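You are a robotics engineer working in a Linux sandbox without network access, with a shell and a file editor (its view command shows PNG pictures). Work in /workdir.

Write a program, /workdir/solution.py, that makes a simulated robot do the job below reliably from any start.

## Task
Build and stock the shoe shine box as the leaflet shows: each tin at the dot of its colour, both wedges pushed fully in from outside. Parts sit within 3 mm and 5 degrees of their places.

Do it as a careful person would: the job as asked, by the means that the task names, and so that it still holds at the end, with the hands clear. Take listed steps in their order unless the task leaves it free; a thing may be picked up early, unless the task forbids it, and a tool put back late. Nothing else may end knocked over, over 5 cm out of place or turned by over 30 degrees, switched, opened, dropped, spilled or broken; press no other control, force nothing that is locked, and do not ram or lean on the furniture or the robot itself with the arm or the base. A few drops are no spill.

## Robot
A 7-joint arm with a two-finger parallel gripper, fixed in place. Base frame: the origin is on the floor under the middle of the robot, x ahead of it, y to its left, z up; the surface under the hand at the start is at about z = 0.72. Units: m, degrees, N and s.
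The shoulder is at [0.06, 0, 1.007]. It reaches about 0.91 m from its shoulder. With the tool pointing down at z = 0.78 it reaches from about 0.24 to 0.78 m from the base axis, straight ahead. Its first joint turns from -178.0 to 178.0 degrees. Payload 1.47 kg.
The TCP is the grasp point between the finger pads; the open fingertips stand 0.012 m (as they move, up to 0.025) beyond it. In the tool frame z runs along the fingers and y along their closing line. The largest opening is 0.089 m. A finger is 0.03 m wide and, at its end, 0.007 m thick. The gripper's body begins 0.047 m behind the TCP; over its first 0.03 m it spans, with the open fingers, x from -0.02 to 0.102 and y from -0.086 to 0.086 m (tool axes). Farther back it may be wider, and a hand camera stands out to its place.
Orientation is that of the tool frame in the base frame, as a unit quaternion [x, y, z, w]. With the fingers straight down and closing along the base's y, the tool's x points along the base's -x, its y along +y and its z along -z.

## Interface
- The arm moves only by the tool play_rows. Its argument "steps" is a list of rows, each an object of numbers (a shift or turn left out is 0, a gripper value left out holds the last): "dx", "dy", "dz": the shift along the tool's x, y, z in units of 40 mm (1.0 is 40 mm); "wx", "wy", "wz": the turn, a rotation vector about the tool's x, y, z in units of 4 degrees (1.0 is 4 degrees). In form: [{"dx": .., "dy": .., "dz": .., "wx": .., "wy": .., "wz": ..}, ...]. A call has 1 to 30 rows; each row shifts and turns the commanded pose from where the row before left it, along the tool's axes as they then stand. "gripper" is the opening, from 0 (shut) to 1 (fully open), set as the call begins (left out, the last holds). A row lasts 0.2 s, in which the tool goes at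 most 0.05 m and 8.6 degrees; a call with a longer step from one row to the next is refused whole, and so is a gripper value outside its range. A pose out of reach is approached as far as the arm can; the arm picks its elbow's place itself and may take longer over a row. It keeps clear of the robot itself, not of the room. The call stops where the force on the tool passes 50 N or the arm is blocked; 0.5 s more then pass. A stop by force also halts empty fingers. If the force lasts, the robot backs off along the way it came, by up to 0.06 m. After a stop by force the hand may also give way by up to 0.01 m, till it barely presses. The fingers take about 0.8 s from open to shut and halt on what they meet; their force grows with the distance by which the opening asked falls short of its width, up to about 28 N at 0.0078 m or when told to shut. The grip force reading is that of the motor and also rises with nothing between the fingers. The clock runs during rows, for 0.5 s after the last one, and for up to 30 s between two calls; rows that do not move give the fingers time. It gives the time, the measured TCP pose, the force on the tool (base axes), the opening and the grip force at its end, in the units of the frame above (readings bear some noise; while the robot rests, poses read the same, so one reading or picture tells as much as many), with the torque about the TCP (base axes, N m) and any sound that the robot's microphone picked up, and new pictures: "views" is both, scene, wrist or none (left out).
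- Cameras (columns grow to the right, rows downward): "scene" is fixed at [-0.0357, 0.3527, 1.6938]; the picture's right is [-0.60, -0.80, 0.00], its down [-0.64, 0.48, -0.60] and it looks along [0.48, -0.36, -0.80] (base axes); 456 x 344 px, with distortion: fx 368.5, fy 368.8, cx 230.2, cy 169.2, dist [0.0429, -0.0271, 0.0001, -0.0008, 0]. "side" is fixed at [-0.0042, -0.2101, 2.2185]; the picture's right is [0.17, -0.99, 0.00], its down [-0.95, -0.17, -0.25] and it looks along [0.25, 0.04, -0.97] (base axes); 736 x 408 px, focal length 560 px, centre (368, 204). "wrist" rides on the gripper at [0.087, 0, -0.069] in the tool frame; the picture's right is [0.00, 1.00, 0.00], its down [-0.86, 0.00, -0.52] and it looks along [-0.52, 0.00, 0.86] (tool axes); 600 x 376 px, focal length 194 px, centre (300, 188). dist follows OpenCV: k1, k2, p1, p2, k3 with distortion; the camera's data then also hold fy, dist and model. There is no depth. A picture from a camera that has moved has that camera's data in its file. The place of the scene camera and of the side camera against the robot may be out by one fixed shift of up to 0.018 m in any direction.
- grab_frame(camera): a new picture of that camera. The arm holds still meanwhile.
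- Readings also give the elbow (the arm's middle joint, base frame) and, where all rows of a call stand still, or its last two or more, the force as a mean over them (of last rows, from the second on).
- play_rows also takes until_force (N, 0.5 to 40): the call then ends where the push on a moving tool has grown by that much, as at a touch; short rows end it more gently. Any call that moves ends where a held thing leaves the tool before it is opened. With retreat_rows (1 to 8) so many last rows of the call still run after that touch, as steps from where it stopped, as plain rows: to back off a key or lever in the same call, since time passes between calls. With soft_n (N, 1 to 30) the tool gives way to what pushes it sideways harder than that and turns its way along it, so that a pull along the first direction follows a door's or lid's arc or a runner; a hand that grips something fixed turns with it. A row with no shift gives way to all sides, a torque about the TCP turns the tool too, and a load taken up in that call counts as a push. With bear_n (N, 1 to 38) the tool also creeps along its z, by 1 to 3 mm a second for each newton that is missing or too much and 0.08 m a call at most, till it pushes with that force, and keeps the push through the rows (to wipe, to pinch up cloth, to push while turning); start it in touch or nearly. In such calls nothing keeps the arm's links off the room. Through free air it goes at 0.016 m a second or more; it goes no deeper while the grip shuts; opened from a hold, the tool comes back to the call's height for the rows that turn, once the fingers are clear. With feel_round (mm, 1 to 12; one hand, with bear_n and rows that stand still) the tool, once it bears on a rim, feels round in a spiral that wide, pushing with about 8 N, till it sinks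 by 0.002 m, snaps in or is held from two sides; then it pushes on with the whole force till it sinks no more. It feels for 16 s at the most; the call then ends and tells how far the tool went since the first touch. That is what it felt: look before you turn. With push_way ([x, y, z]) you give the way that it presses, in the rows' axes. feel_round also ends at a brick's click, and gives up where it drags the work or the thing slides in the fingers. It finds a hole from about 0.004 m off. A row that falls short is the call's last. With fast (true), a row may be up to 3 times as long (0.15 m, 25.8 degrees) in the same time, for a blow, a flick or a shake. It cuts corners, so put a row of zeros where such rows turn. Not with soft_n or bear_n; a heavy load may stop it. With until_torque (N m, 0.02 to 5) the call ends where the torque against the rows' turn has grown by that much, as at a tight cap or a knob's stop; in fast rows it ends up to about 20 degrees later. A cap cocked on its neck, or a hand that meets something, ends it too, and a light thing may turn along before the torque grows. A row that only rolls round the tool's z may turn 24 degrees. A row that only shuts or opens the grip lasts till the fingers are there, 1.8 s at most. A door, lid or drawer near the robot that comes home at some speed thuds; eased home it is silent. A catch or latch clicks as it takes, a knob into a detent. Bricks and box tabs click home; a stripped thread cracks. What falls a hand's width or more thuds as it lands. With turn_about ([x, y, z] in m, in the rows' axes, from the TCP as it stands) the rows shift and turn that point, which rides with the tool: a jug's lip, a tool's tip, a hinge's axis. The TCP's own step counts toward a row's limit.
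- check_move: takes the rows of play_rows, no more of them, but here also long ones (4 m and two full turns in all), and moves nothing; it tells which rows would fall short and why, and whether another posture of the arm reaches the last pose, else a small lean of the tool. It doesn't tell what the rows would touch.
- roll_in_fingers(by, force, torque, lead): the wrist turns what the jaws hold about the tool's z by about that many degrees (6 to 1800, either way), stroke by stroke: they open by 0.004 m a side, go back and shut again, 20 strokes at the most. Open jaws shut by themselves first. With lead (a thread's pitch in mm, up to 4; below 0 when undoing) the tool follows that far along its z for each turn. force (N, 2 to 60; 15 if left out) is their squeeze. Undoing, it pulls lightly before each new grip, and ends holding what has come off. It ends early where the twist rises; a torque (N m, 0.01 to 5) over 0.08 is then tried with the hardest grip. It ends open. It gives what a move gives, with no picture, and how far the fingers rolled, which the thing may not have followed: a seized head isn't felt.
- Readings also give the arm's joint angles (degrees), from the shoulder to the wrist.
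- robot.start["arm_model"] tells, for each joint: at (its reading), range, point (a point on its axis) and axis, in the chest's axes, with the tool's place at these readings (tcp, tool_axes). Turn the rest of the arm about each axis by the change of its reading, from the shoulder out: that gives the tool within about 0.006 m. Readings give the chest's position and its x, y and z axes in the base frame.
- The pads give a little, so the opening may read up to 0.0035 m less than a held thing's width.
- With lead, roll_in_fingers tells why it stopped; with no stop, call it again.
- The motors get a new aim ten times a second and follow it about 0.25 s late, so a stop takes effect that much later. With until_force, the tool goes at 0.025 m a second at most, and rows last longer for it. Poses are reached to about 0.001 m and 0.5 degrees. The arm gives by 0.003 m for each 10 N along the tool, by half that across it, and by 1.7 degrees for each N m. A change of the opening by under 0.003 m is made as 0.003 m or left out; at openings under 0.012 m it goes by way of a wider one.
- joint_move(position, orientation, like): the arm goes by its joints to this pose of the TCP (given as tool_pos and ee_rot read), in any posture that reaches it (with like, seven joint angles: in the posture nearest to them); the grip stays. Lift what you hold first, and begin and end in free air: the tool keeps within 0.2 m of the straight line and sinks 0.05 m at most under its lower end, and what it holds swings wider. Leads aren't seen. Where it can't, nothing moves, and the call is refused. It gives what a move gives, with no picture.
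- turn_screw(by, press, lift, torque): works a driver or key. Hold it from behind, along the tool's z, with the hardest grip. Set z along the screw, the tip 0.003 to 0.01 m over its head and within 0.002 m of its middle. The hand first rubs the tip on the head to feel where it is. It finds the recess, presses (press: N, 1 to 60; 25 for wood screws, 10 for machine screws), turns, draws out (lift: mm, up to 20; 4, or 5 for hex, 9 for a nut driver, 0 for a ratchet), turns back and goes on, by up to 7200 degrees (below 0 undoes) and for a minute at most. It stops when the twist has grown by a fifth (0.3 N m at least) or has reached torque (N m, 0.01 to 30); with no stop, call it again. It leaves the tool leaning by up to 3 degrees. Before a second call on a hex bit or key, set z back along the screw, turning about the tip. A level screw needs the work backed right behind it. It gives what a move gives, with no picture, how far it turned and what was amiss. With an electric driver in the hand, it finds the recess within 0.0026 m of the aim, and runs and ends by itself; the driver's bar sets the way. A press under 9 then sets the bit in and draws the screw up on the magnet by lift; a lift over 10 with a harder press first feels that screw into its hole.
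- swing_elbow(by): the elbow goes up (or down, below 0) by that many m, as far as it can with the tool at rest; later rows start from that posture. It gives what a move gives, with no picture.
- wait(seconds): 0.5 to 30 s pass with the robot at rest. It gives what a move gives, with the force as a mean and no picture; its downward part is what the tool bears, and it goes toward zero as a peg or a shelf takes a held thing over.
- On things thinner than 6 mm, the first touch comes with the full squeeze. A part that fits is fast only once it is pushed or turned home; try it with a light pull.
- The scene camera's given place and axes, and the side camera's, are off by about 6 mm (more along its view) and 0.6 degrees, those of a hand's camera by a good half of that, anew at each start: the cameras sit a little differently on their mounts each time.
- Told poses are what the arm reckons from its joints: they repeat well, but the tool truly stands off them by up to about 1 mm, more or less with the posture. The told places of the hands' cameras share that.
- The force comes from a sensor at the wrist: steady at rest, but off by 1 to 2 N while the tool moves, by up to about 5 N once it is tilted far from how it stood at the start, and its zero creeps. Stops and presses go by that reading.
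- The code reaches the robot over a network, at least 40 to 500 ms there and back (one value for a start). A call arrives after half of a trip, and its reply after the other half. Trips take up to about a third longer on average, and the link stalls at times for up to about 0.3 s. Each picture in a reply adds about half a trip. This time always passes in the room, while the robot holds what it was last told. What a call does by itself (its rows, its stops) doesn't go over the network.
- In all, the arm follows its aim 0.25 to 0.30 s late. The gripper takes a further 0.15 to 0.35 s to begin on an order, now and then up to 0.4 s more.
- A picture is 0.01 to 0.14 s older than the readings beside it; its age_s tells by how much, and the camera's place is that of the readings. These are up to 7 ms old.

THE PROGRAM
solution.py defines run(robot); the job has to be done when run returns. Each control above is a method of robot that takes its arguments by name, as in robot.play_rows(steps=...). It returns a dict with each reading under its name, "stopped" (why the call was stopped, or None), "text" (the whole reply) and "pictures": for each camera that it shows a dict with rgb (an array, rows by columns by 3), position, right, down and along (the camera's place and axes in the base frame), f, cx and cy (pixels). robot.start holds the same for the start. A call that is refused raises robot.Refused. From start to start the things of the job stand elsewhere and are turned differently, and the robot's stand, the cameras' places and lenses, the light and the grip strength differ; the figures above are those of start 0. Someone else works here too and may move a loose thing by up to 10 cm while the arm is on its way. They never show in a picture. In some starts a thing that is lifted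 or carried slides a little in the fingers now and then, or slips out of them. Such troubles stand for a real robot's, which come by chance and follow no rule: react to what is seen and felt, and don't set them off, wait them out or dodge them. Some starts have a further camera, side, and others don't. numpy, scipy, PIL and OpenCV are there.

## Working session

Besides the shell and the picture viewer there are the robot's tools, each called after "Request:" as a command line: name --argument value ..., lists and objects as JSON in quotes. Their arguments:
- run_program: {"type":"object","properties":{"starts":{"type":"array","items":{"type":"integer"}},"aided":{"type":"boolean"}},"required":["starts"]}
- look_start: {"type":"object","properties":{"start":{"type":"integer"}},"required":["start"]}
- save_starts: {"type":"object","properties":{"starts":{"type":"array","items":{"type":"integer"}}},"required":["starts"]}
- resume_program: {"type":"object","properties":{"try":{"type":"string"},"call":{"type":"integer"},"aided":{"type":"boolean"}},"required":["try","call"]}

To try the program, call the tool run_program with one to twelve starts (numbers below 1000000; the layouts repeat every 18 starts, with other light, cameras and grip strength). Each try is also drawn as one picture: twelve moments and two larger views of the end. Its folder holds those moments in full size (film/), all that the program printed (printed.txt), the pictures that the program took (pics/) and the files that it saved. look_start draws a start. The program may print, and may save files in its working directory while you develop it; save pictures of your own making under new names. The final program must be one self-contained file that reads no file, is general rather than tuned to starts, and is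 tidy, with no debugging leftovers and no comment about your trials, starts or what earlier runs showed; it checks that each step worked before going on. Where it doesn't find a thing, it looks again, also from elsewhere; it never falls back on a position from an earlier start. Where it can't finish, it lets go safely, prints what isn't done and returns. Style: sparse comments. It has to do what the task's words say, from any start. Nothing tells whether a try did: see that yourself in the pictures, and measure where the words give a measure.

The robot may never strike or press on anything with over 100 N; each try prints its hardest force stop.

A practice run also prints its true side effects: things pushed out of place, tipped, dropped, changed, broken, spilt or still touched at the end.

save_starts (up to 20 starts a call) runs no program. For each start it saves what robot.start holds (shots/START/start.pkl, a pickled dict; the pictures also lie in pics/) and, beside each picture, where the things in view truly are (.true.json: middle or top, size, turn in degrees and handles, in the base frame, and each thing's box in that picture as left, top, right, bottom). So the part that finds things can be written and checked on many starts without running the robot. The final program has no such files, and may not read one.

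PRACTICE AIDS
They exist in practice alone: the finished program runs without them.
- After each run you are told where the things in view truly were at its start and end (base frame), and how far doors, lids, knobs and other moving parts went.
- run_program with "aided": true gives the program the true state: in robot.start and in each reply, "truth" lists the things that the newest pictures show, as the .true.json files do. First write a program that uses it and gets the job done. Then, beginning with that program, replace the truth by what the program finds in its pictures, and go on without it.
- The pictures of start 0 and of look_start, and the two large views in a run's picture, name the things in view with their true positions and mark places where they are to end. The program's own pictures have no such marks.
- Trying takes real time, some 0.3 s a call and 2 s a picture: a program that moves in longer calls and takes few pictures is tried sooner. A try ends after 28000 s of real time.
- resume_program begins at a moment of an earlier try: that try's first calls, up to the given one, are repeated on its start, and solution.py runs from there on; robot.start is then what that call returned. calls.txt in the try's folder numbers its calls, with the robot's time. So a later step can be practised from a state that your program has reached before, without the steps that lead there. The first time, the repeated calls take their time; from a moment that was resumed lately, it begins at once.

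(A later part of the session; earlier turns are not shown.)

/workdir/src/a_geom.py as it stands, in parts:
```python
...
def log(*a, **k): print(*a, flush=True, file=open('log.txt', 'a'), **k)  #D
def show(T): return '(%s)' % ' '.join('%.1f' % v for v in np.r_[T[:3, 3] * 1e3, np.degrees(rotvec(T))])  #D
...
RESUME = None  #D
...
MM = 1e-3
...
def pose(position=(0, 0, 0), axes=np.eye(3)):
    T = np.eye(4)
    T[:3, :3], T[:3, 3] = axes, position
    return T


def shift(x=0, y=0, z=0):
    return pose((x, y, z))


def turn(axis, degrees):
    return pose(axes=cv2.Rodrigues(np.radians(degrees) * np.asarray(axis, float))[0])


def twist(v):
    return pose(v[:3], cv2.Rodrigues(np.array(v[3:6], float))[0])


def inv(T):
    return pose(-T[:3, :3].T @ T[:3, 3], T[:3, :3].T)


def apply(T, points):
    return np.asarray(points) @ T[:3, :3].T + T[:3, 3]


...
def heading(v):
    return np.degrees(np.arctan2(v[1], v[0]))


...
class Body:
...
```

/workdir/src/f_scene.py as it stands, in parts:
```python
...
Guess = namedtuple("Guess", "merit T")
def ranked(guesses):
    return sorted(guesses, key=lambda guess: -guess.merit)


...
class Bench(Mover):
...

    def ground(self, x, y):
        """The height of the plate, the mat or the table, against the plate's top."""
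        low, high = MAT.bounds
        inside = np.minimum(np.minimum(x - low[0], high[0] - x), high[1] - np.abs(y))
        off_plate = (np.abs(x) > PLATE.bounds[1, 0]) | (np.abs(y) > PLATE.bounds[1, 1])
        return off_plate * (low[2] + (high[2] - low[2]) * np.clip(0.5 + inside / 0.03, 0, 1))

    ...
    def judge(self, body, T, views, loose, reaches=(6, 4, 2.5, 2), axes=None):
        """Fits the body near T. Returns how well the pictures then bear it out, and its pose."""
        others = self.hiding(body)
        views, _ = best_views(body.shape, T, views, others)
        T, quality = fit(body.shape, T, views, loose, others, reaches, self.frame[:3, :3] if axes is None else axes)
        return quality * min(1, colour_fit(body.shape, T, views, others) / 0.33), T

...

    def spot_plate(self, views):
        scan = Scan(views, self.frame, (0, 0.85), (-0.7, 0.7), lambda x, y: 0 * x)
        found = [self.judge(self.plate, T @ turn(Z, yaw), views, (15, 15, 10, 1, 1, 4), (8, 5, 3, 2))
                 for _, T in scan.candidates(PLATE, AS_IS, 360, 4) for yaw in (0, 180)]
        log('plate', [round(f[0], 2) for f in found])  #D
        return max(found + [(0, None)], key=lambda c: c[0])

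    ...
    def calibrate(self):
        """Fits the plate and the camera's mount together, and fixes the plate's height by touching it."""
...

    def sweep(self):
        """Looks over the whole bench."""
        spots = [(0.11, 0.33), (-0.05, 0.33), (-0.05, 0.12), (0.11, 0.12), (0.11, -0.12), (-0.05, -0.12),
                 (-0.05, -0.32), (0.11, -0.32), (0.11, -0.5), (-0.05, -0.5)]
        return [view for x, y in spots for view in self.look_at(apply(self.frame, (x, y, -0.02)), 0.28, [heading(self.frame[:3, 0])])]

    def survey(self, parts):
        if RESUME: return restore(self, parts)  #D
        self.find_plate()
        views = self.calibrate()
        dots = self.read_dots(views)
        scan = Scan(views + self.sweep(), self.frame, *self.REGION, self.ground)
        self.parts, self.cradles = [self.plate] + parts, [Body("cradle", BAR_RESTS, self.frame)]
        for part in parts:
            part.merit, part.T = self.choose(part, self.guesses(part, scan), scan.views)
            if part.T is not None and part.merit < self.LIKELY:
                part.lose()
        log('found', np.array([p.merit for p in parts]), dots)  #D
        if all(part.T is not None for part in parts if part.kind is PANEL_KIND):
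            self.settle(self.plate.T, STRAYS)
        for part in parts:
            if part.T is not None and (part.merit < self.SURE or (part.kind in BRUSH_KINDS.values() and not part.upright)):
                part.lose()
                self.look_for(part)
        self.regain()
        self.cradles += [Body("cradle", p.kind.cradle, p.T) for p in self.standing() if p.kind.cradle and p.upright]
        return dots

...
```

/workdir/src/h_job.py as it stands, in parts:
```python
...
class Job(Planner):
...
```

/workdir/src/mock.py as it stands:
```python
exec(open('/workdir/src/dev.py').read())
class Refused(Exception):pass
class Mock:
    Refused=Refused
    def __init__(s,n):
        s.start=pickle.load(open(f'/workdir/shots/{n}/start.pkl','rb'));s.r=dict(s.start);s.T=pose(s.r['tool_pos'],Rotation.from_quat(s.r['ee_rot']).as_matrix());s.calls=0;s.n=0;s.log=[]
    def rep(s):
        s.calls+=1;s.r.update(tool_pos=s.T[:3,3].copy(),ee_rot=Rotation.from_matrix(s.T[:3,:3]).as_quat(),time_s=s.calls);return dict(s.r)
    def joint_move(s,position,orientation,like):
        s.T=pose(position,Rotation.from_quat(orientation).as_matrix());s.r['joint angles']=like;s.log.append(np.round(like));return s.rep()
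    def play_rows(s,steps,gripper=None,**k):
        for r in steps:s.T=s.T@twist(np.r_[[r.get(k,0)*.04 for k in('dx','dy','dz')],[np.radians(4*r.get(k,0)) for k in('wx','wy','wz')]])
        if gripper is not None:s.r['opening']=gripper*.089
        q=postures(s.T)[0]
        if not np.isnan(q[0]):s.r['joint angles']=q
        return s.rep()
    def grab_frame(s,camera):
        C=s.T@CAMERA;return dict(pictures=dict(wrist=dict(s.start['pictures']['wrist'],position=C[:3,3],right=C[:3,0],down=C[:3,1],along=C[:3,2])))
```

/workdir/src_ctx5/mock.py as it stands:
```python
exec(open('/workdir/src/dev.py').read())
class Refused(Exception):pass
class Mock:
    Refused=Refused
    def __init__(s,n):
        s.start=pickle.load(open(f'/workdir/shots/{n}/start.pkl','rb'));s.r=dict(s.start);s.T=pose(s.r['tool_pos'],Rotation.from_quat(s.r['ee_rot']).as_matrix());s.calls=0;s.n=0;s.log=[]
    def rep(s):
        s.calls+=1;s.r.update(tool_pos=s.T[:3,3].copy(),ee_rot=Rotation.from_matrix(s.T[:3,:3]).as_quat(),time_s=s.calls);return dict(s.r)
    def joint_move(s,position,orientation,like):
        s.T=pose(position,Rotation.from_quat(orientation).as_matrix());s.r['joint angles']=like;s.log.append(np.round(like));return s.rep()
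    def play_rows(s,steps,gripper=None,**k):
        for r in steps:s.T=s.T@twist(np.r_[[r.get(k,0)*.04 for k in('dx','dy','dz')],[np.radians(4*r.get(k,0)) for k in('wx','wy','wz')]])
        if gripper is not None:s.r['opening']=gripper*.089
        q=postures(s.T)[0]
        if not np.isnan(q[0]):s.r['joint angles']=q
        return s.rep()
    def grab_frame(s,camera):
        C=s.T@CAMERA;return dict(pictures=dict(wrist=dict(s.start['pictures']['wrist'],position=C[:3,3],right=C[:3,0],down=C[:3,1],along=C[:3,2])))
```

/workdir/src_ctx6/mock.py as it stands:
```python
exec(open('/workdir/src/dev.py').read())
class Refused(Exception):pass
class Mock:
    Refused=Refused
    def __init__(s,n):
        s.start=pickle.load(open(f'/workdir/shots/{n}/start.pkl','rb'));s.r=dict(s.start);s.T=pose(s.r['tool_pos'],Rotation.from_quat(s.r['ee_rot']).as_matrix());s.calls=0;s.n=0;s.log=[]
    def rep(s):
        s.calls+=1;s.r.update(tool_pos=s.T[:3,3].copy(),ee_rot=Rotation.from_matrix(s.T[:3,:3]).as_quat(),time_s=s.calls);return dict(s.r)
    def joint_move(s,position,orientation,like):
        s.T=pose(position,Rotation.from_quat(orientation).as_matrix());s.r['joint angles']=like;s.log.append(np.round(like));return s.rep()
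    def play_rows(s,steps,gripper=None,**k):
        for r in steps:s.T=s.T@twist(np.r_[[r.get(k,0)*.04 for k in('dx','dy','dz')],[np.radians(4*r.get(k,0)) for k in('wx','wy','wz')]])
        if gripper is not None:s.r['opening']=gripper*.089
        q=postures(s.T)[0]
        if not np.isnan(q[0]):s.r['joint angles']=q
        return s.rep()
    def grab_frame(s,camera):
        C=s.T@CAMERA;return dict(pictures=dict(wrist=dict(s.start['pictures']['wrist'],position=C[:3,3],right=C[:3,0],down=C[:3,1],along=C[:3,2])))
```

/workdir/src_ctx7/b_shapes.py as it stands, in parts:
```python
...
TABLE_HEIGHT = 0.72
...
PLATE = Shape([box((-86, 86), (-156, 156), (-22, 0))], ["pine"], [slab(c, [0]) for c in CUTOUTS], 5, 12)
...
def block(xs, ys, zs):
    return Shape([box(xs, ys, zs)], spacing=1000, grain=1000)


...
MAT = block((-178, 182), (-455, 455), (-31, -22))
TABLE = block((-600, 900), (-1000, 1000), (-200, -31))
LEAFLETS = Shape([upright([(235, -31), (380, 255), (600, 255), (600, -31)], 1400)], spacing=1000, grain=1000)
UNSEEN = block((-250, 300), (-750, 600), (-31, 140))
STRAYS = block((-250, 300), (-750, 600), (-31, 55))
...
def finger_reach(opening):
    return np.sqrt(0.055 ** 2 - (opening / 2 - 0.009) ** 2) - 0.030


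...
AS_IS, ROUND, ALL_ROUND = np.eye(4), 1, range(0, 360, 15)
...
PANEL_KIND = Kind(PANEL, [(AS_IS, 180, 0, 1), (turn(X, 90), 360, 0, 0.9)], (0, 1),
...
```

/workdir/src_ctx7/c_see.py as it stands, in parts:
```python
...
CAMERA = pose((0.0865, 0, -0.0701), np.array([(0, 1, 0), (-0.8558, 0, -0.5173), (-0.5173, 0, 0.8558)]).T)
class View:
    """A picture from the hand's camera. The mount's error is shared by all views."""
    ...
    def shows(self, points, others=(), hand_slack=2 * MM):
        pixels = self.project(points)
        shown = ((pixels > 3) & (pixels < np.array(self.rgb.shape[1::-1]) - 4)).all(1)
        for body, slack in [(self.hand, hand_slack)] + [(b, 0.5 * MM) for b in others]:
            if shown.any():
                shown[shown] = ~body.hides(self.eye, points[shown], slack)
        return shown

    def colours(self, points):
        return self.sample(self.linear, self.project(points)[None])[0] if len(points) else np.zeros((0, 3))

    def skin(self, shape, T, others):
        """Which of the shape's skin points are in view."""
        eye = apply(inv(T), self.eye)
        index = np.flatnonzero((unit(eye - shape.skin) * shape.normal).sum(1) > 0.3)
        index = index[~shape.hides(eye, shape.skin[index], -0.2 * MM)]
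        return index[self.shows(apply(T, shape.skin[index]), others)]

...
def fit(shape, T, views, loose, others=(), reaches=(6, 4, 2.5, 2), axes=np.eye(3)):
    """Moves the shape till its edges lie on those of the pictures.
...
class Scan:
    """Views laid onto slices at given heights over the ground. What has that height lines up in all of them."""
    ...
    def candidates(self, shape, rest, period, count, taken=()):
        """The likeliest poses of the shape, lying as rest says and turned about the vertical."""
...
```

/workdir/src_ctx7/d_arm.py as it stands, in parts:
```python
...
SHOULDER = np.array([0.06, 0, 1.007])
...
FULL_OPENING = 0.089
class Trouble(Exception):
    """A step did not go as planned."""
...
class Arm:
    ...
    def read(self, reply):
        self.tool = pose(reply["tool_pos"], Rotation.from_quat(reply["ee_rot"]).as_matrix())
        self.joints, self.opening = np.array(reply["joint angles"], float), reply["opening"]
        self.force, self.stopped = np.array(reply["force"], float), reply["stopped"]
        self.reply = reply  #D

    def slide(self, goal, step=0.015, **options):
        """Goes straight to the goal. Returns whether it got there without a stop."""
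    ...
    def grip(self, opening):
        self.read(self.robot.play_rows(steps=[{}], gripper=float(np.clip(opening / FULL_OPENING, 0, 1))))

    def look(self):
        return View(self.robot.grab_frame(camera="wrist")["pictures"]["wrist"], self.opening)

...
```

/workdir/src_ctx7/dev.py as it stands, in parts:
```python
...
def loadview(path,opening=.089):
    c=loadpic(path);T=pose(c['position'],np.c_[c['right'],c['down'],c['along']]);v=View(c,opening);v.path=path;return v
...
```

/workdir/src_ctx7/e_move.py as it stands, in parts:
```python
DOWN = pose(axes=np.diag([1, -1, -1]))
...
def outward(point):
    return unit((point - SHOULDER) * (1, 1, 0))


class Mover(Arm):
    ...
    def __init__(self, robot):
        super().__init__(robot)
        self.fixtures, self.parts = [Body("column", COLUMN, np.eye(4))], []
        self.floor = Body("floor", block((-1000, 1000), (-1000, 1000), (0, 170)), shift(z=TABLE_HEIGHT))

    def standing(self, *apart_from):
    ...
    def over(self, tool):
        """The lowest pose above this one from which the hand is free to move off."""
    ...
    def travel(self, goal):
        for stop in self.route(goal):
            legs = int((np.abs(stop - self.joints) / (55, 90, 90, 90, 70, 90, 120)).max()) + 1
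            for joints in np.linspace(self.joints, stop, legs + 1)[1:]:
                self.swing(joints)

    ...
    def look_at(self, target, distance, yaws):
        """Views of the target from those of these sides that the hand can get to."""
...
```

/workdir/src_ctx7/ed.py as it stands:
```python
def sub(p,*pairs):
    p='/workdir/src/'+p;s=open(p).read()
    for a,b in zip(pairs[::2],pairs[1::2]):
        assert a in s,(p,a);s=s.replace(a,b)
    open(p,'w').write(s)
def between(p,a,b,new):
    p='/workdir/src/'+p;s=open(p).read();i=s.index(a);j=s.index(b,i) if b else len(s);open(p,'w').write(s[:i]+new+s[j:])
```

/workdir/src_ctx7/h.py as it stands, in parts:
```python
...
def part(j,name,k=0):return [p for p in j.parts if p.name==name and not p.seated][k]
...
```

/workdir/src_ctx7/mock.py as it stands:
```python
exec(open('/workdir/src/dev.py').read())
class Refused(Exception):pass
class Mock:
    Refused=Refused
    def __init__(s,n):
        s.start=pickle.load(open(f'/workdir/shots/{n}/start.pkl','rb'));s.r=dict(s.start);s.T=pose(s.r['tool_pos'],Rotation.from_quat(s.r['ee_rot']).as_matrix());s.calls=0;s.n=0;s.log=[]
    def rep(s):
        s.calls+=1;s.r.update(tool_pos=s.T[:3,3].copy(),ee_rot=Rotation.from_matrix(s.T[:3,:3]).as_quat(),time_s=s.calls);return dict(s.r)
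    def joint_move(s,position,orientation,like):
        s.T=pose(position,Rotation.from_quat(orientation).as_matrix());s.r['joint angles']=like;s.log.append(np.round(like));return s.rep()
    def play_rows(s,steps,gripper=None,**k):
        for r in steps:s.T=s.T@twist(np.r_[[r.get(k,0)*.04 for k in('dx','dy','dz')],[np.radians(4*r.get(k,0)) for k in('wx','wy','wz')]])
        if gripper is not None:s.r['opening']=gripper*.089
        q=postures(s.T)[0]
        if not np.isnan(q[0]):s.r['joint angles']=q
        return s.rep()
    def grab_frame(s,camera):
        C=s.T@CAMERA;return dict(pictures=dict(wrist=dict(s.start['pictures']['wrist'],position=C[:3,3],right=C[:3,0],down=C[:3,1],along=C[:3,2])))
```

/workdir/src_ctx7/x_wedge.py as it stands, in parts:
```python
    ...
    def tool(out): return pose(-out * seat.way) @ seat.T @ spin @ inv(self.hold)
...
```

```bash
cd /workdir && cat src/t20.py; cat src/dev.py; grep -n "UNSEEN\|STRAYS" src/[a-h]_*.py | cut -c1-200
```

```text
# offline: survey finding on the 18 layouts against the truth
exec(open('/workdir/src/mock.py').read())
C=pickle.load(open('v/cal.pkl','rb'));D={layout(d):d for d in surveys()};log=lambda *a,**k:None
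class J(Job):
    def survey(s,parts):
        s.settle(P,STRAYS);s.cradles=[Body('cradle',BAR_RESTS,s.frame)];s.parts=[s.plate]+parts;t=time.time()
        sc=Scan(V,s.frame,*s.REGION,s.ground)
        for p in parts:p.merit,p.T=s.choose(p,s.guesses(p,sc),V)
        tr=truth(n);o=[]
        for p in parts:
            same=[x for x in tr if all(w in x['name'] for w in p.name.split())]
            if not same:o.append('%s %.2f'%(p.name,p.merit)) if p.merit<.58 or p.name!='footrest' else 0;continue
            x=min(same,key=lambda x:np.linalg.norm(p.centre-x['centre']));d=np.linalg.norm(p.centre-np.array(x['centre'])-[0,0,P[2,3]-.751])*1e3,abs(angle(p.T[:3,2],Z)-x.get('tilt',0))
            if p.merit<.55 or d[0]>5 or (d[1]>8 and 'tin' not in p.name):o.append('%s %.2f d%.0f a%.0f'%(p.name,p.merit,*d))
        pickle.dump([p.T for p in parts],open(f'v/parts{n}.pkl','wb'))
        print(n,round(time.time()-t),'s',o,flush=True);return list(TINS)
for n in map(int,sys.argv[1:]):
    V=load_run(D[n])[3:];P,View.mount=C[n]
    View.pine=np.median(np.vstack([v.colours(apply(P,PLATE.skin[PLATE.normal[:,2]>.9])) for v in V[:4]]),0)
    J(Mock(n)).prepare()
import sys,json,glob,os,pickle
sys.path.insert(0,'/workdir/src')
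for f in sorted(glob.glob('/workdir/src/[a-h]_*.py')): exec(compile(open(f).read(),f,'exec'))
from util import loadpic,ORG
dump=lambda *a:None
log=print
np.set_printoptions(precision=3,suppress=True,linewidth=170)
CAMT=pose((.0865,0,-.0701),np.array([[0,1,0],[-.8558,0,-.5173],[-.5173,0,.8558]]).T)
def loadview(path,opening=.089):
    c=loadpic(path);T=pose(c['position'],np.c_[c['right'],c['down'],c['along']]);v=View(c,opening);v.path=path;return v
def draw(v,bodies,s=3,pad=12,others=(),size=None,gamma=.75,full=False):
    im=cv2.resize((255*(v.rgb[...,::-1]/255)**gamma).astype('u1'),None,fx=s,fy=s,interpolation=cv2.INTER_CUBIC);allp=[]
    for b in bodies:
        _,px,_=v.outline(b.shape,b.T,others);allp.append(px)
        for p in px:cv2.circle(im,tuple(int(k) for k in np.round(((p+.5)*s-.5)*4)),4,(255,0,255),-1,cv2.LINE_AA,2)
    allp=np.vstack(allp)
    if full or not len(allp):out=im
    else:
        lo=np.maximum((allp.min(0)-pad)*s,0).astype(int);hi=((allp.max(0)+pad)*s).astype(int);out=im[lo[1]:hi[1],lo[0]:hi[0]]
    out=out[::-1,::-1]
    if size:
        k=min(size[0]/out.shape[1],size[1]/out.shape[0]);out=cv2.resize(out,None,fx=k,fy=k,interpolation=cv2.INTER_AREA)[:size[1],:size[0]]
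        out=np.pad(out,((0,size[1]-out.shape[0]),(0,size[0]-out.shape[1]),(0,0)))
    return np.ascontiguousarray(out)
def sheet(ims,cols,out='/workdir/v/m.png'):
    ims=list(ims)
    while len(ims)%cols:ims.append(ims[0]*0)
    cv2.imwrite(out,np.vstack([np.hstack(ims[i:i+cols]) for i in range(0,len(ims),cols)]))

def surveys(): return sorted(glob.glob('/workdir/runs/00[78]_start*'),key=lambda d:int(d.split('start')[-1])%18)
def layout(d): return int(d.rstrip('/').split('start')[-1])%18
def load_run(d): return [loadview(p) for p in sorted(glob.glob(d+'/pics/*wrist.png'))]
def truth(n):
    seen={}
    for f in glob.glob(f'/workdir/shots/{n}/pics/*.true.json'):
        for t in json.load(open(f))['things']: seen[(t['name'],tuple(np.round(t['centre'],2)))]=t
    return list(seen.values())
keep=lambda *a:None
src/a_geom.py:31:    job.parts = [job.plate] + parts; View.mount, View.pine = np.array(RESUME['mount']), np.float32(RESUME['pine']); job.settle(np.array(RESUME['parts'][0][0]), STRAYS); job.aim = np.a
src/b_shapes.py:66:UNSEEN = block((-250, 300), (-750, 600), (-31, 140))
src/b_shapes.py:67:STRAYS = block((-250, 300), (-750, 600), (-31, 55))
src/f_scene.py:137:                return self.settle(T, UNSEEN)
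src/f_scene.py:167:        self.settle(T, UNSEEN)
src/f_scene.py:189:            self.settle(self.plate.T, STRAYS)
```

```bash
cd /workdir && cat src/b_shapes.py
```

```text
# ---------------------------------------------------------------- the kit

TIN_SLOTS = [(33, y) for y in (104, 67, 30, -7)]
POCKETS = {"black": (-34, 72), "beige": (-34, -36)}
BOTTLE_HOLES = [(36, -55), (36, -102)]
DAUBER_HOLE = (-30, -109)
SPAN, DEPTH, DOT_X = 138, 14, 1
TABLE_HEIGHT = 0.72


def frame_of(x, y, length, width):
    return [(x + i * length / 2, y + j * width / 2) for i, j in ((1, 1), (-1, 1), (-1, -1), (1, -1))]


CUTOUTS = ([frame_of(x, y, 49.7, 19.4) for x, y in TIN_SLOTS]
           + [frame_of(x, y, 33.6, 97.5) for x, y in POCKETS.values()]
           + [frame_of(0, y, 80.7, 12.6) for y in (SPAN, -SPAN)]
           + [ring(15.5, x, y, 24) for x, y in BOTTLE_HOLES] + [ring(5.4, *DAUBER_HOLE, 12)])
HOLES = MM * np.array([(np.min(c, 0) - 3, np.max(c, 0) + 3) for c in CUTOUTS])
PLATE = Shape([box((-86, 86), (-156, 156), (-22, 0))], ["pine"], [slab(c, [0]) for c in CUTOUTS], 5, 12)
TIN = lathe([(25.8 + 2 * i, s * (7 + 2 * j)) for s in (1, -1) for i, j in FILLET], n=40)[:, [0, 2, 1]]
LABEL = [slab(ring(r, n=24), [-9])[:, [0, 2, 1]] for r in (20.9, 23)]
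TINS = {c: Shape([TIN], [c], LABEL, 4, 5) for c in ("black", "brown", "red", "blue")}
DAUBER = Shape([lathe([(5, 0), (5, 69)], n=16), lathe([(9, 69), (11, 71), (11, 82.5)], n=24),
                lathe([(10, 82.5), (11, 96)], n=16)], ["pine", "pine", "black"], grain=4, blurred=[2])
BOTTLE = Shape([lathe([(14, 0), (15, 1), (15, 56), (13, 59), (7, 62.5)]), lathe([(8.9, 62.5), (8.9, 78)])],
               ["white", "green"], grain=5)
BRUSHES = {c: Shape([pillow(97.6, 33, 7, 19, 35, 3), box((-46, 46), (-13.5, 13.5), (0, 19))], [c, ""], blurred=[1])
           for c in ("black", "beige", "red")}
PANEL = Shape([box((-40, 40), (-5.9, 5.9), (0, 14)), box((-84, 84), (-6, 6), (14, 48)),
               box((-67.6, 67.6), (-6, 6), (48, 70)), *mirrored(box((76.4, 84), (-6, 6), (48, 70))),
               upright([(-50, 70), (50, 70), (26, 118), (-26, 118)], 12), box((-15, 15), (-6, 6), (118, 129.6)),
               *mirrored(box((5.6, 15), (-6, 6), (129.6, 141))),
               upright([(-15, 141), (15, 141), (15, 151), (12, 155), (-12, 155), (-15, 151)], 12)],
              ["pine"] * 10, spacing=4, grain=8)
SLAT = Shape([upright([(-158, 12), (158, 12), (158, 34), (154, 38), (-154, 38), (-158, 34)], 8),
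              box((-131.5, 131.5), (-4, 4), (0, 12)), *mirrored(box((144.5, 158), (-4, 4), (0, 12)))],
             ["walnut"] * 4, spacing=4, grain=8)
BAR = Shape([box((-131.4, 131.4), (-25, 25), (0, 12)),
             *mirrored(box((131.4, 144.6), (15.4, 25), (0, 12)), box((131.4, 144.6), (-25, -15.4), (0, 12)),
                       slab([(144.6, s * 25) for s in (1, -1)] + [p for p in rounded(330, 50, 6) if p[0] > 0], (0, 12)),
                       lathe([(4, 12), (4, 19.5), (2.7, 22)], x=40, n=12))], ["pine"] * 9,
            [slab(ring(4, x, n=16), [12]) for x in (40, -40)], spacing=4, grain=9, blurred=(7, 8))
WEDGE = Shape([box((-20.7, -7.3), (-6.7, 6.7), (0, 19.7)),
               np.vstack([box([-7.3], (-5, 5), (0, 8.9)), box([15], (-5, 5), (0, 8.3)), box([21], (-3, 3), (0, 5))])],
              ["walnut"] * 2, spacing=2, grain=3)
HEEL = [(-70, 8), (-67.3, 16), (-60, 21.8), (-20, 21.8)]
SOLE = [(-20, 21.8), (25, 27.8), (55, 22.5), (67.5, 10), (70, 3)]
FOOTREST = Shape([slab([(x, s * y) for x, y in half for s in (1, -1)], (0, 19.5)) for half in (HEEL, SOLE)]
                 + [box((-30.5, -23), (-19.5, 19.5), (19.5, 25.5))], ["walnut", "walnut", "black"],
                 [slab(frame_of(x, 0, 4.2, 36), [20]) for x in np.arange(8) * 9 - 6.2])
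BOWL = Shape([lathe([(46, 0), (56, 8), (62.5, 22), (68.5, 48), (68.5, 51)])], ["blue"], [slab(ring(64), [51])], 6, 10)
BOWL.edge_colour[(BOWL.side_a != BOWL.side_b).any(1)] = ""


def block(xs, ys, zs):
    return Shape([box(xs, ys, zs)], spacing=1000, grain=1000)


# These are placed from the middle of the plate's top.
MAT = block((-178, 182), (-455, 455), (-31, -22))
TABLE = block((-600, 900), (-1000, 1000), (-200, -31))
LEAFLETS = Shape([upright([(235, -31), (380, 255), (600, 255), (600, -31)], 1400)], spacing=1000, grain=1000)
UNSEEN = block((-250, 300), (-750, 600), (-31, 140))
STRAYS = block((-250, 300), (-750, 600), (-31, 55))
CORNER_STOPS = Shape(mirrored(*(box((55, 95), ys, (-34, -14)) for ys in ((125, 165), (-165, -125)))), spacing=8, grain=12)
BAR_RESTS = Shape([box((119, 175), (y - 5, y + 5), (-34, -14)) for y in (90, -90)], spacing=10)
FOREARM = Shape([lathe([(45, -260), (68, -60), (68, 20), (45, 50)], n=10)], spacing=25, grain=25)
COLUMN = Shape([lathe([(85, 700), (85, 1100)], 60, n=12), box((-150, 190), (-130, 130), (600, 755))], spacing=40, grain=50)


def finger_reach(opening):
    return np.sqrt(0.055 ** 2 - (opening / 2 - 0.009) ** 2) - 0.030


def hand_shape(opening):
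    return hand_at(int(round(opening / MM)))


@lru_cache(None)
def hand_at(opening):
    h, tip = opening / 2, finger_reach(opening * MM) / MM
    lean = np.arcsin((h - 9) / 55) + 0.33
    knuckle = np.vstack([ring(7, 35 + 51 * np.sin(lean), 51 * np.cos(lean) - 91, 8), [(h + 16, tip - 42), (46, -93), (h + 8, tip - 60)]])
    finger = [box((-15.5, 15.5), (h, h + 6.5), (tip - 38, tip)), box((-11, 11), (h + 3, h + 13), (tip - 42, tip - 11)),
              np.vstack([box((-16, 16), (h + 1, h + 18), [tip - 41]), box((-14, 14), (h + 4, h + 24), [tip - 62])]),
              slab(knuckle, (-8, 8))[:, [2, 0, 1]]]
    housing = [np.vstack([box((-20, 24), (-50, 50), [-47]), box((-36, 36), (-50, 50), [-135])]),
               box((-56, -25), (-17, 17), (-119, -81)), lathe([(53, -150), (53, -172), (45, -290)], n=10)]
    camera = [upright([(71, -77), (94, -62), (109, -85), (86, -100)], 44), np.vstack([box([30], (-8, 8), (-128, -115)), box([80], (-8, 8), (-100, -85))])]
    shape = Shape([f * (1, s, 1) for f in finger for s in (1, -1)] + housing + camera, spacing=6, grain=12)
    shape.planes = shape.planes[:-2]
    return shape


class Kind:
    """What parts of one sort have in common.

    rests: the ways it can lie, as (turn, yaw after which it looks the same, height of its support, odds).
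    steady: the rests in which it may be put down. pinches: (point, closing axis, width, cost), in mm.
    spins: the turns that leave it the same. cradle: the holder that it comes in.
    perches: poses on the half-built box in which it may be put down, in the plate's frame.
    """

    def __init__(self, shape, rests, steady=(), pinches=(), spins=(0,), spin_axis=Z, cradle=None, perches=()):
        self.shape, self.pinches, self.cradle, self.perches = shape, pinches, cradle, perches
        self.rests = [(self.resting(turned, lift * MM), period, odds) for turned, period, lift, odds in rests]
        self.steady = [self.rests[i] for i in steady]
        self.spin_axis, self.spins = spin_axis, np.array([turn(spin_axis, a) for a in spins])

    def resting(self, turned, lift):
        centre = apply(turned, self.shape.centre)
        return shift(-centre[0], -centre[1], lift - apply(turned, self.shape.corners)[:, 2].min()) @ turned

    def odds(self, T):
        """The odds of the rest that has that side up; none if there is no such rest."""
        ups = self.spins[:, :3, :3] @ T[2, :3]
        return max((odds for rest, _, odds in self.rests if (ups @ rest[2, :3]).max() > 0.965), default=0)

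    def tipped(self, rest, T):
        """A pose from which the part topples into the rest, on the way to it from T."""
        up = max(self.spins[:, :3, :3] @ T[2, :3], key=lambda up: up @ rest[2, :3])
        return self.resting(rest @ turn(unit(np.cross(up, rest[2, :3])), min(22, angle(up, rest[2, :3]))), 0)

    @cached_property
    def leans(self):
        """The ways in which it can lie on or against other things, told like the rests."""
        corners, kept = self.shape.corners - self.shape.centre, []
        turns = [turn(Y, pitch) @ turn(X, roll) for pitch in range(-90, 91, 3) for roll in range(0, 360, 6)]
        ups = np.array([T[2, :3] for T in turns])
        depths = (corners @ -ups.T).max(0)
        near = np.any([(ups @ rest[2, :3] > 0.7) & (depths < apply(rest, self.shape.centre)[2] + 0.045) for rest, *_ in self.rests], axis=0)
        for i in sorted(np.flatnonzero(near), key=lambda i: depths[i]):
            heights = corners @ (self.spins[:, :3, :3] @ ups[i]).T
            if all(np.abs(heights.T - corners @ ups[k]).max(1).min() > min(0.014, self.shape.radius / 3) for k in kept):
                kept.append(i)
        return [(self.resting(turns[i], lift * MM), 360, 1) for i in kept for lift in (4, 16, 30, 44)]

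    @cached_property
    def grips(self):
        """Tool poses in the part's frame, with their widths and costs."""
        grips = []
        for point, axis, width, extra in self.pinches:
            swings = [180] if axis is self.spin_axis and len(self.spins) > 2 else range(0, 360, 15)
            for y, swing, depth, aside in itertools.product((axis, -axis), swings, (14, 9, 5, 1.5), (0, 6, -6, 12, -12)):
                z = apply(turn(axis, swing), np.roll(axis, 1))
                x = np.cross(y, z)
                tip = (point + depth * z + aside * x) * MM
                cost = extra + ((14 - depth) / 9) ** 2 + (aside / 12) ** 2
                grips.append((pose(tip - finger_reach(width * MM) * z, np.c_[x, y, z]), width * MM, cost))
        return tuple(map(np.array, zip(*grips)))

    def clears(self, tool, width):
        """Whether the hand can come up to that pose and touch the part with its pads alone."""
        part = Body("part", self.shape, AS_IS)
        return all(Body("hand", hand_shape(width + wider), tool @ shift(z=-back)).gap(part, need) >= need
                   for wider, back, need in ((2 * MM, 0, 0.2 * MM), (PLAY, 0, 2 * MM), (PLAY, 0.015, 2 * MM), (PLAY, 0.03, 2 * MM)))

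    @lru_cache(None)
    def admits(self, grip):
        return self.clears(self.grips[0][grip], self.grips[1][grip])


AS_IS, ROUND, ALL_ROUND = np.eye(4), 1, range(0, 360, 15)
PLAY, LET_GO = 0.007, 0.005
TIN_KINDS = {c: Kind(shape, [(AS_IS, 360, 0, 1), (turn(X, -90), ROUND, 0, 0.9), (turn(X, 90), ROUND, 0, 0.9)], (1, 2, 0),
                     [((0, 0, 14), Y, 18, 0), ((0, 0, 0), X, 56, 3)], ALL_ROUND, Y, block((-28, 28), (-16, 16), (-40, -19)))
             for c, shape in TINS.items()}
BRUSH_KINDS = {c: Kind(shape, [(AS_IS, 180, 0, 1), (turn(X, 86), 360, 0, 0.9), (turn(Y, 90), 360, 0, 0.8),
                               (turn(X, 180), 180, 0, 0.6)], (0, 2, 1),
                       [((0, 0, 27), Y, 33, 0), ((25, 0, 27), Y, 33, 0.3), ((20, 0, 17.5), Z, 35, 0.6),
                        ((38, 0, 17.5), Z, 35, 2)], (0, 180))
               for c, shape in BRUSHES.items()}
DAUBER_KIND = Kind(DAUBER, [(AS_IS, ROUND, 0, 1), (turn(Y, 85), 360, 0, 0.9)], (1,), [((0, 0, 78), Y, 22, 0)], ALL_ROUND,
                   cradle=Shape([lathe([(11, -10), (11, 14)], n=8)], spacing=10))
BOTTLE_KIND = Kind(BOTTLE, [(AS_IS, ROUND, 0, 1), (turn(Y, 90), 360, 0, 1), (turn(Y, 58), 360, 0, 0.9)], (0, 1),
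                   [((0, 0, 47), Y, 30, 0), ((0, 0, 34), Y, 30, 0.3)], ALL_ROUND)
PANEL_KIND = Kind(PANEL, [(AS_IS, 180, 0, 1), (turn(X, 90), 360, 0, 0.9)], (0, 1),
                  [((0, 0, 143), Y, 12, 0), ((0, 0, 140), X, 30, 2)], (0, 180), cradle=block((-48, 48), (-14, 14), (-10, 11)))
SLAT_KIND = Kind(SLAT, [(AS_IS, 180, 0, 1), (turn(X, 90), 360, 0, 0.9)], (0,),
                 [((x, 0, 30), Y, 8, x / 200) for x in (0, 56)]
                 + [((x, y, 19), Z, 38, x / 25) for x in (0, 40) for y in (2.4, -2.4)], (0, 180),
                 cradle=Shape(mirrored(box((85, 105), (-12, 12), (-10, 12))), spacing=10),
                 perches=[pose(MM * np.array((x, 8, z - DEPTH))) @ turn(Y, tip) @ turn(Z, yaw) for yaw in (90, -90)
                          for x, z, tip in ((59, 70, 0), (-59, 70, 0), (-53, 74, -90))])
BAR_KIND = Kind(BAR, [(AS_IS, 180, 8, 1), (AS_IS, 180, 0, 1), (turn(Y, 4), 360, 0, 1)], (1,), [((0, 0, 7), Y, 50, 0)], (0, 180))
WEDGE_KIND = Kind(WEDGE, [(AS_IS, 360, 0, 1), (turn(X, 90), 360, 0, 0.95), (turn(X, -90), 360, 0, 0.95),
                          (turn(Y, -90), 360, 0, 0.85), (turn(Y, 153), 360, 0, 0.9)], (0, 1, 2, 3),
                  [((-14, 0, 12), Y, 14, 0), ((-14, 0, 9.85), Z, 20, 0.3), ((-14, 0, 18.5), X, 14, 1)]
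                  + [((-14, y, 13.6), X, 14, 1) for y in (6.9, -6.9)])
FOOTREST_KIND = Kind(FOOTREST, [(AS_IS, 360, 0, 1), (turn(Y, -76), 360, 0, 0.5), (turn(Y, 184), 360, 0, 0.8),
                                (turn(X, 90), 360, 0, 0.8), (turn(X, -90), 360, 0, 0.8)], (0, 1),
                     [((-36, 0, 12), Y, 49, 0), ((25, 0, 10), Y, 55, 3), ((25, 0, 10), Z, 20, 3)])
BOWL_KIND = Kind(BOWL, [(AS_IS, ROUND, 0, 1)])


class Part(Body):
    """T is None while its place is not known. misses are the places where it was reached for in vain."""

    def __init__(self, name, kind):
        super().__init__(name, kind.shape)
        self.kind, self.seated, self.last_place, self.merit, self.misses = kind, False, None, 0, []

    @property
    def upright(self):
        return angle(self.T[:3, 2], Z) < 20

    def lose(self):
        self.last_place, self.T = self.centre, None

    def miss(self):
        self.misses.append(self.centre)
        self.lose()
```

```bash
cd /workdir && python - <<'E'
exec(open('/workdir/src/ed.py').read())
between('f_scene.py','    def spot_plate(self, views):','    def sweep(self):','''    def spot_plate(self, view):
        scan = Scan([view], self.frame, (0, 0.85), (-0.7, 0.7), lambda x, y: 0 * x)
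        found = [Guess(*self.judge(self.plate, T @ turn(Z, yaw), [view], (15, 15, 10, 1, 1, 4), (8, 5, 3, 2)))
                 for _, T in scan.candidates(PLATE, AS_IS, 360, 4) for yaw in (0, 180)]
        log('plate', [round(f[0], 2) for f in found])  #D
        return ranked(found + [Guess(0, None)])[0]

    def find_plate(self):
        """Finds the plate and fits the camera's mount on it. Returns the views that show it."""
        bearing = heading(outward(self.tool[:3, 3]))
        for aside in (0, 35, -35, 70, -70, 15, -15):
            self.travel(pose(SHOULDER) @ turn(Z, bearing + aside) @ shift(0.42, 0, 0.08) @ turn(Y, -15) @ DOWN)
            View.mount, view = AS_IS, self.look()
            merit, T = self.spot_plate(view)
            if merit > self.SURE:
                self.settle(T)
                views = self.look_at(T[:3, 3], 0.26, heading(self.frame[:3, 0]) + np.array([-110, -40, 40, 110]))
                if self.fit_mount(view, views) > self.FOUND:
                    return views
        raise Trouble("the base plate was not found")

    def settle(self, T):
        """Takes T as the plate's pose, and puts the furniture around it."""
        self.plate.T = T
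        self.frame = pose(T[:3, 3]) @ turn(Z, heading(T[:3, 0] * np.sign(T[:3, 0] @ outward(T[:3, 3]))))
        self.supports = [Body("support", shape, self.frame) for shape in (MAT, TABLE, CORNER_STOPS)]
        self.fixtures[1:] = self.supports + [Body("leaflets", LEAFLETS, self.frame)]

    def fit_mount(self, first, views):
        """Fits the plate, as the first view shows it, and the camera's mount together. Returns how well."""
        top = apply(self.plate.T, PLATE.skin[PLATE.normal[:, 2] > 0.9])
        View.pine = np.median(np.vstack([v.colours(top[v.shows(top)]) for v in [first] + views]), axis=0)
        seen, fits = inv(first.T) @ self.plate.T, []
        for x, y in itertools.product((0, -0.008, 0.008), repeat=2):
            View.mount = shift(x, y)
            T, merit = fit(PLATE, first.T @ seen, views, (8, 8, 8, 0.3, 0.3, 3, 5, 5, 6, 0.4, 0.4, 0.4), reaches=(12, 8, 5, 3))
            fits.append((merit, T, View.mount))
        _, T, View.mount = max(fits, key=lambda f: f[0])
        T, merit = fit(PLATE, T, views, (5, 5, 5, 0.3, 0.3, 2, 4, 4, 4, 0.4, 0.4, 0.4), reaches=(4, 2.5, 2, 2))
        log('mount', np.array([f[0] for f in fits]), round(merit, 2), show(T), show(View.mount))  #D
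        self.settle(T)
        return merit

    def touch_plate(self, views):
        """Fixes the plate's height, and with it the mount's, by touch."""
        T = self.plate.T
        spot = pose(apply(T, (0.07, 0.015, 0))) @ turn(Z, heading(outward(T[:3, 3]))) @ DOWN @ shift(z=-finger_reach(0))
        self.grip(0)
        self.travel(self.over(spot))
        above = self.aim
        self.slide(shift(z=0.03) @ spot)
        touched = not self.slide(shift(z=-0.018) @ spot, 0.003, until_force=3)
        lower = spot[2, 3] - self.tool[2, 3]
        self.slide(above)
        self.grip(FULL_OPENING)
        if touched and abs(lower) < 0.017:
            View.mount = View.mount @ pose(-lower / CAMERA[2, 2] * -CAMERA[2, :3]) if False else View.mount
            T, _ = fit(PLATE, shift(z=-lower) @ T, views, (5, 5, 0.01, 0.1, 0.1, 2, 4, 4, 6, 0.4, 0.4, 0.4), reaches=(8, 4, 2.5, 2, 2))
        log('calibrated', touched, lower * 1e3, show(T), show(View.mount))  #D
        self.settle(T)

'''.replace("            View.mount = View.mount @ pose(-lower / CAMERA[2, 2] * -CAMERA[2, :3]) if False else View.mount\n",""))
sub('f_scene.py','''        self.find_plate()
        views = self.calibrate()
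''','''        views = self.find_plate()
        self.touch_plate(views)
''','''        if all(part.T is not None for part in parts if part.kind is PANEL_KIND):
            self.settle(self.plate.T, STRAYS)
''','','''    def ground(self, x, y):''','''    @property
    def floor(self):
        """What may stand about unseen; it is as high as a panel while one of them is not found."""
        if not self.supports:
            return Body("floor", ANYWHERE, shift(z=TABLE_HEIGHT))
        found = sum(part.kind is PANEL_KIND and part.T is not None for part in self.parts)
        return Body("floor", STRAYS if found == 2 else UNSEEN, self.frame)

    def ground(self, x, y):''')
sub('e_move.py','''        self.floor = Body("floor", block((-1000, 1000), (-1000, 1000), (0, 170)), shift(z=TABLE_HEIGHT))
''','')
sub('b_shapes.py','UNSEEN = block','ANYWHERE = block((-1000, 1000), (-1000, 1000), (0, 170))\nUNSEEN = block')
sub('a_geom.py',"job.settle(np.array(RESUME['parts'][0][0]), STRAYS)","job.settle(np.array(RESUME['parts'][0][0]))")
E
grep -n "settle(" src/t*.py src/h.py | cut -c1-120; sed -i 's/settle(P,STRAYS)/settle(P)/; s/settle(\([A-Za-z.]*\), *STRAYS)/settle(\1)/' src/t*.py; grep -n "class Body" -A45 src/a_geom.py
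cat > src/t22.py <<'E'
# offline: calibration from the first pictures of runs, with made-up mount errors
exec(open('/workdir/src/mock.py').read())
rng=np.random.default_rng(int(sys.argv[1]));size=float(sys.argv[1]);log=lambda *a,**k:None
for d in sorted(sum([glob.glob('/workdir/runs/%s*'%a) for a in sys.argv[2:]],[])):
    if not os.path.exists(d+'/log.txt'):continue
    L=[l for l in open(d+'/log.txt') if l.startswith('calibrated')]
    if not L:continue
    P=sorted(glob.glob(d+'/pics/*wrist.png'),key=lambda p:int(os.path.basename(p).split('_')[0]))[1:6];V=[loadview(p) for p in P]
    m0=np.array(L[0].split('(')[2].strip()[:-1].split(),float);M0=twist(np.r_[m0[:3]*MM,np.radians(m0[3:])])
    a=rng.uniform(0,7);E=twist(np.r_[size*MM*np.array([np.cos(a),np.sin(a),rng.normal()*.7]),np.radians(rng.normal(size=3)*.4)]) if size else M0
    for v in V:v.told=v.told@M0@inv(E)
    j=Job(Mock(0));View.mount=AS_IS;View.pine=np.array([0.68, 0.41, 0.16], np.float32);t=time.time()
    m,T=j.spot_plate(V[0]);j.settle(T);q=j.fit_mount(V[0],V[1:])
    print(d[-12:],'%.2f %.2f'%(m,q),show(E),'err',show(inv(E)@View.mount),'%.0fs'%(time.time()-t),flush=True)
E
export OMP_NUM_THREADS=1 OPENBLAS_NUM_THREADS=1; (python src/t22.py 0 018 016 > /tmp/a.txt 2>&1 &  python src/t22.py 12 017 016 014 > /tmp/b.txt 2>&1; wait); cat /tmp/a.txt /tmp/b.txt
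```

```text
src/t20.py:6:        s.settle(P,STRAYS);s.cradles=[Body('cradle',BAR_RESTS,s.frame)];s.parts=[s.plate]+parts;t=time.time
src/t9.py:6:        s.settle(P,STRAYS);s.cradles=[Body('cradle',BAR_RESTS,s.frame)];s.parts=[s.plate]+parts
205:class Body:
206-    def __init__(self, name, shape, T=None):
207-        self.name, self.shape, self.T = name, shape, T
208-
209-    @property
210-    def centre(self):
211-        return apply(self.T, self.shape.centre)
212-
213-    @property
214-    def bottom(self):
215-        return apply(self.T, self.shape.corners)[:, 2].min()
216-
217-    def hides(self, eye, points, slack):
218-        back = inv(self.T)
219-        return self.shape.hides(apply(back, eye), apply(back, points), slack)
220-
221-    def gap(self, other, limit):
222-        """The distance to another body, up to the limit; below zero where they overlap."""
223-        if np.linalg.norm(self.centre - other.centre) < self.shape.radius + other.shape.radius + limit:
224-            for a, b in ((self, other), (other, self)):
225-                local = apply(inv(a.T) @ b.T, b.shape.probes)
226-                low, high = a.shape.bounds
227-                local = local[((local > low - abs(limit)) & (local < high + abs(limit))).all(1)]
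228-                if len(local):
229-                    limit = min(limit, a.shape.distance(local).min())
230-        return limit
/016_start57 0.93 0.97 (0.9 -2.8 -3.7 0.3 -0.1 -0.1) err (0.1 -2.8 4.5 -0.1 0.0 0.1) 2s
/016_start58 0.93 0.88 (-1.3 1.4 -5.8 -0.1 0.0 0.1) err (-0.1 -1.1 1.8 -0.0 0.0 -0.1) 3s
/016_start60 0.94 0.96 (-1.4 1.5 -2.1 0.2 0.1 0.0) err (-0.1 1.6 -2.7 -0.0 0.0 -0.0) 2s
/016_start62 0.93 0.96 (6.1 -0.8 7.8 0.5 -0.1 -0.1) err (0.1 0.8 -1.3 -0.0 -0.0 0.1) 2s
/016_start63 0.97 0.96 (2.5 2.0 3.8 -0.3 -0.2 -0.1) err (0.2 0.6 -1.0 0.0 -0.1 0.1) 2s
/016_start66 0.92 0.97 (0.3 -2.2 -1.6 0.0 -0.1 0.0) err (-0.1 2.4 -3.9 0.0 0.0 -0.0) 3s
/016_start69 0.98 0.95 (-0.5 -0.4 7.1 -0.1 0.1 0.0) err (0.1 0.6 -1.1 -0.0 0.0 -0.1) 2s
/016_start70 0.91 0.96 (0.8 -0.4 5.7 0.2 -0.2 -0.2) err (-0.1 4.5 -7.6 -0.1 -0.0 0.0) 2s
018_start100 0.86 0.95 (1.6 -1.0 -2.2 -0.2 -0.1 -0.1) err (-5.7 -4.6 -1.6 0.6 0.1 0.1) 3s
018_start101 0.93 0.97 (0.2 2.6 3.5 -0.3 0.1 0.0) err (-0.0 0.6 -1.1 0.0 0.0 -0.0) 2s
018_start102 0.96 0.97 (-1.1 -3.0 -0.2 0.3 0.0 0.0) err (-0.0 0.5 -0.8 -0.0 0.0 -0.0) 2s
018_start104 0.24 0.19 (4.0 0.7 4.4 -0.3 -0.2 -0.1) err (-6.1 4.2 -5.1 -0.3 1.1 1.3) 2s
/018_start93 0.84 0.96 (-3.8 -2.9 2.6 -0.6 0.2 0.1) err (-0.1 -1.1 1.8 0.0 0.0 -0.0) 2s
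/018_start94 0.57 0.97 (1.7 -2.0 -2.1 -0.1 0.2 0.1) err (0.0 -0.7 1.0 0.0 -0.0 -0.0) 2s
/018_start95 0.35 0.36 (0.2 -0.3 4.8 -0.4 0.0 0.0) err (-3.0 2.9 -3.4 0.2 0.7 -0.1) 2s
/018_start96 0.84 0.92 (-2.7 0.6 0.6 0.3 -0.2 -0.1) err (0.0 2.9 -4.8 -0.0 -0.0 -0.0) 2s
/018_start98 0.92 0.96 (-1.4 -0.3 2.1 0.2 -0.1 -0.1) err (0.1 1.3 -2.2 -0.0 -0.1 0.1) 2s
/018_start99 0.96 0.86 (1.0 -0.2 -3.0 0.0 -0.2 -0.2) err (-0.0 -1.0 1.7 0.0 0.0 -0.0) 2s
/014_start37 0.95 0.94 (-2.2 11.8 8.8 0.3 0.3 0.6) err (-0.5 3.4 -5.6 -0.0 0.2 -0.4) 2s
/014_start40 0.94 0.97 (-0.5 12.0 -5.3 -0.5 -0.0 0.4) err (-0.4 -3.6 6.1 -0.0 0.2 -0.3) 3s
/014_start41 0.82 0.96 (12.0 0.2 4.2 -0.8 0.1 -0.4) err (0.3 1.4 -2.5 -0.0 -0.2 0.3) 2s
/014_start42 0.93 0.97 (-12.0 -0.4 7.4 0.4 -0.0 0.2) err (-0.2 0.8 -1.3 -0.0 0.1 -0.1) 2s
/014_start43 0.87 0.94 (-0.2 -12.0 -2.9 -0.2 -0.0 -0.2) err (0.1 -0.1 0.2 -0.0 -0.1 0.2) 2s
/014_start50 0.94 0.93 (11.6 3.2 -2.4 -0.3 0.3 -0.6) err (0.6 -2.0 3.2 -0.0 -0.3 0.5) 2s
/014_start52 0.37 0.25 (8.9 -8.0 -5.3 -0.2 -0.5 -0.1) err (-2.6 -0.5 5.4 0.6 0.5 -0.0) 2s
/016_start57 0.93 0.97 (7.1 -9.7 1.6 -0.2 0.0 0.7) err (-0.8 0.7 -1.4 -0.1 0.4 -0.5) 3s
/016_start58 0.93 0.87 (-11.7 2.5 -4.8 0.4 -0.1 0.2) err (-0.2 -5.5 8.9 -0.0 0.1 -0.1) 3s
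/016_start60 0.94 0.96 (4.6 -11.1 -3.3 -0.8 -0.1 0.2) err (-0.4 2.2 -3.7 -0.0 0.2 -0.3) 2s
/016_start62 0.93 0.96 (12.0 0.7 3.7 0.4 -0.2 0.5) err (-0.5 -1.3 2.2 -0.0 0.3 -0.4) 2s
/016_start63 0.96 0.95 (-11.8 -2.3 9.1 0.5 0.4 0.9) err (-0.4 1.7 -2.9 0.0 0.2 -0.4) 2s
/016_start66 0.92 0.96 (12.0 0.0 0.0 0.2 -0.4 -0.6) err (0.4 2.7 -4.5 0.0 -0.2 0.3) 2s
/016_start69 0.98 0.95 (-12.0 1.0 3.1 0.2 -0.6 -0.8) err (0.3 1.3 -2.2 -0.0 -0.1 0.2) 2s
/016_start70 0.87 0.96 (-11.4 3.7 -1.6 -0.0 0.3 0.5) err (-0.3 0.6 -0.9 -0.0 0.1 -0.2) 2s
/017_start72 0.97 0.97 (12.0 -0.5 5.1 -0.4 -0.5 0.1) err (-0.3 4.8 -8.0 -0.0 0.1 -0.2) 2s
/017_start73 0.97 0.96 (10.3 6.2 6.1 0.2 0.3 0.3) err (-0.4 4.1 -6.9 0.0 0.1 -0.1) 2s
/017_start74 0.96 0.85 (11.8 -2.2 -6.2 0.2 0.2 -0.6) err (0.7 -2.0 3.3 -0.0 -0.3 0.5) 2s
/017_start77 0.84 0.96 (2.6 11.7 -3.7 -0.1 0.1 0.3) err (-0.1 -2.0 3.3 0.0 0.1 -0.1) 2s
/017_start79 0.93 0.96 (8.7 8.3 8.3 0.0 -0.3 -0.1) err (-0.0 3.7 -5.9 0.0 0.0 -0.1) 2s
/017_start82 0.93 0.96 (11.6 -3.2 -5.4 0.1 -0.3 -0.1) err (-0.1 -0.9 1.4 -0.0 0.0 -0.1) 2s
/017_start83 0.76 0.95 (2.9 11.6 0.4 0.4 -0.0 -0.1) err (-0.1 -0.1 -0.2 -0.0 0.1 -0.2) 2s
/017_start85 0.94 0.95 (11.0 4.7 17.4 -0.1 0.2 -0.6) err (0.8 7.1 -11.7 0.0 -0.3 0.5) 2s
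/017_start86 0.89 0.97 (-11.6 -3.1 5.5 0.5 -0.0 -0.4) err (0.4 3.6 -5.8 0.0 -0.2 0.3) 2s
/017_start89 0.98 0.96 (11.6 2.9 6.3 -0.3 -0.6 0.2) err (-0.6 1.7 -2.7 0.0 0.3 -0.4) 2s
```

```bash
cd /workdir && python - <<'E'
exec(open('/workdir/src/ed.py').read())
sub('f_scene.py','''            T, _ = fit(PLATE, shift(z=-lower) @ T, views, (5, 5, 0.01, 0.1, 0.1, 2, 4, 4, 6, 0.4, 0.4, 0.4), reaches=(8, 4, 2.5, 2, 2))''','''            View.mount = pose(lower * CAMERA[2, :3]) @ View.mount
            T, _ = fit(PLATE, shift(z=-lower) @ T, views, (5, 5, 0.01, 0.1, 0.1, 2, 4, 4, 4, 0.4, 0.4, 0.4), reaches=(4, 2.5, 2, 2))''')
E
head -3 runs/018_start{104,95}/log.txt runs/014_start52/log.txt | cut -c1-100; export OMP_NUM_THREADS=1 OPENBLAS_NUM_THREADS=1; /usr/bin/time -v python src/t20.py 0 2>&1 | grep -E "^0|Maximum res|Elapsed"; /usr/bin/time -v python -c "exec(open('/workdir/src/mock.py').read())" 2>&1 | grep -E "Maximum res|Elapsed"
```

```text
==> runs/018_start104/log.txt <==
plate [0.23, 0.2, 0.24, 0.2, 0.19, 0.19, 0.2, 0.18]
plate [0.62, 0.43, 0.3, 0.31, 0.21, 0.19, 0.21, 0.16]
calibrated True 0.6849409748675983 (434.7 29.9 750.6 0.0 -0.1 -0.5) (4.0 0.7 4.4 -0.3 -0.2 -0.1)

==> runs/018_start95/log.txt <==
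plate [0.22, 0.2, 0.35, 0.21, 0.3, 0.24, 0.13, 0.11]
plate [0.31, 0.22, 0.31, 0.2, 0.14, 0.13, 0.3, 0.21]
plate [0.75, 0.47, 0.41, 0.34, 0.46, 0.38, 0.37, 0.28]

==> runs/014_start52/log.txt <==
plate [0.9, 0.61, 0.27, 0.3, 0.28, 0.31, 0.31, 0.28]
calibrated True -7.766808244248247 (384.6 79.5 751.7 -0.2 0.2 -0.1) (3.5 0.3 -9.2 0.3 0.2 0.0)
dots [[0.42 0.08 0.02 0.  ]
```

```bash
cd /workdir && export OMP_NUM_THREADS=1 OPENBLAS_NUM_THREADS=1; echo "import resource;print('rss MB',resource.getrusage(0).ru_maxrss//1024)" >> src/t20.py; python src/t20.py; python src/t20.py 0; python - <<'E'
import cv2,glob,numpy as np
ims=[cv2.imread(p) for r in ('018_start104','018_start95') for p in sorted(glob.glob(f'runs/{r}/pics/0*wrist.png'))[1:4]]
cv2.imwrite('v/m.png',cv2.resize(np.vstack([np.hstack(ims[:3]),np.hstack(ims[3:])]),None,fx=.75,fy=.75,interpolation=cv2.INTER_AREA))
E
```

```text
rss MB 91
0 42 s ['end panel 0.54 d1 a0', 'bowl 0.65', 'red brush 0.55', 'dauber 0.47 d3 a0']
rss MB 445
```

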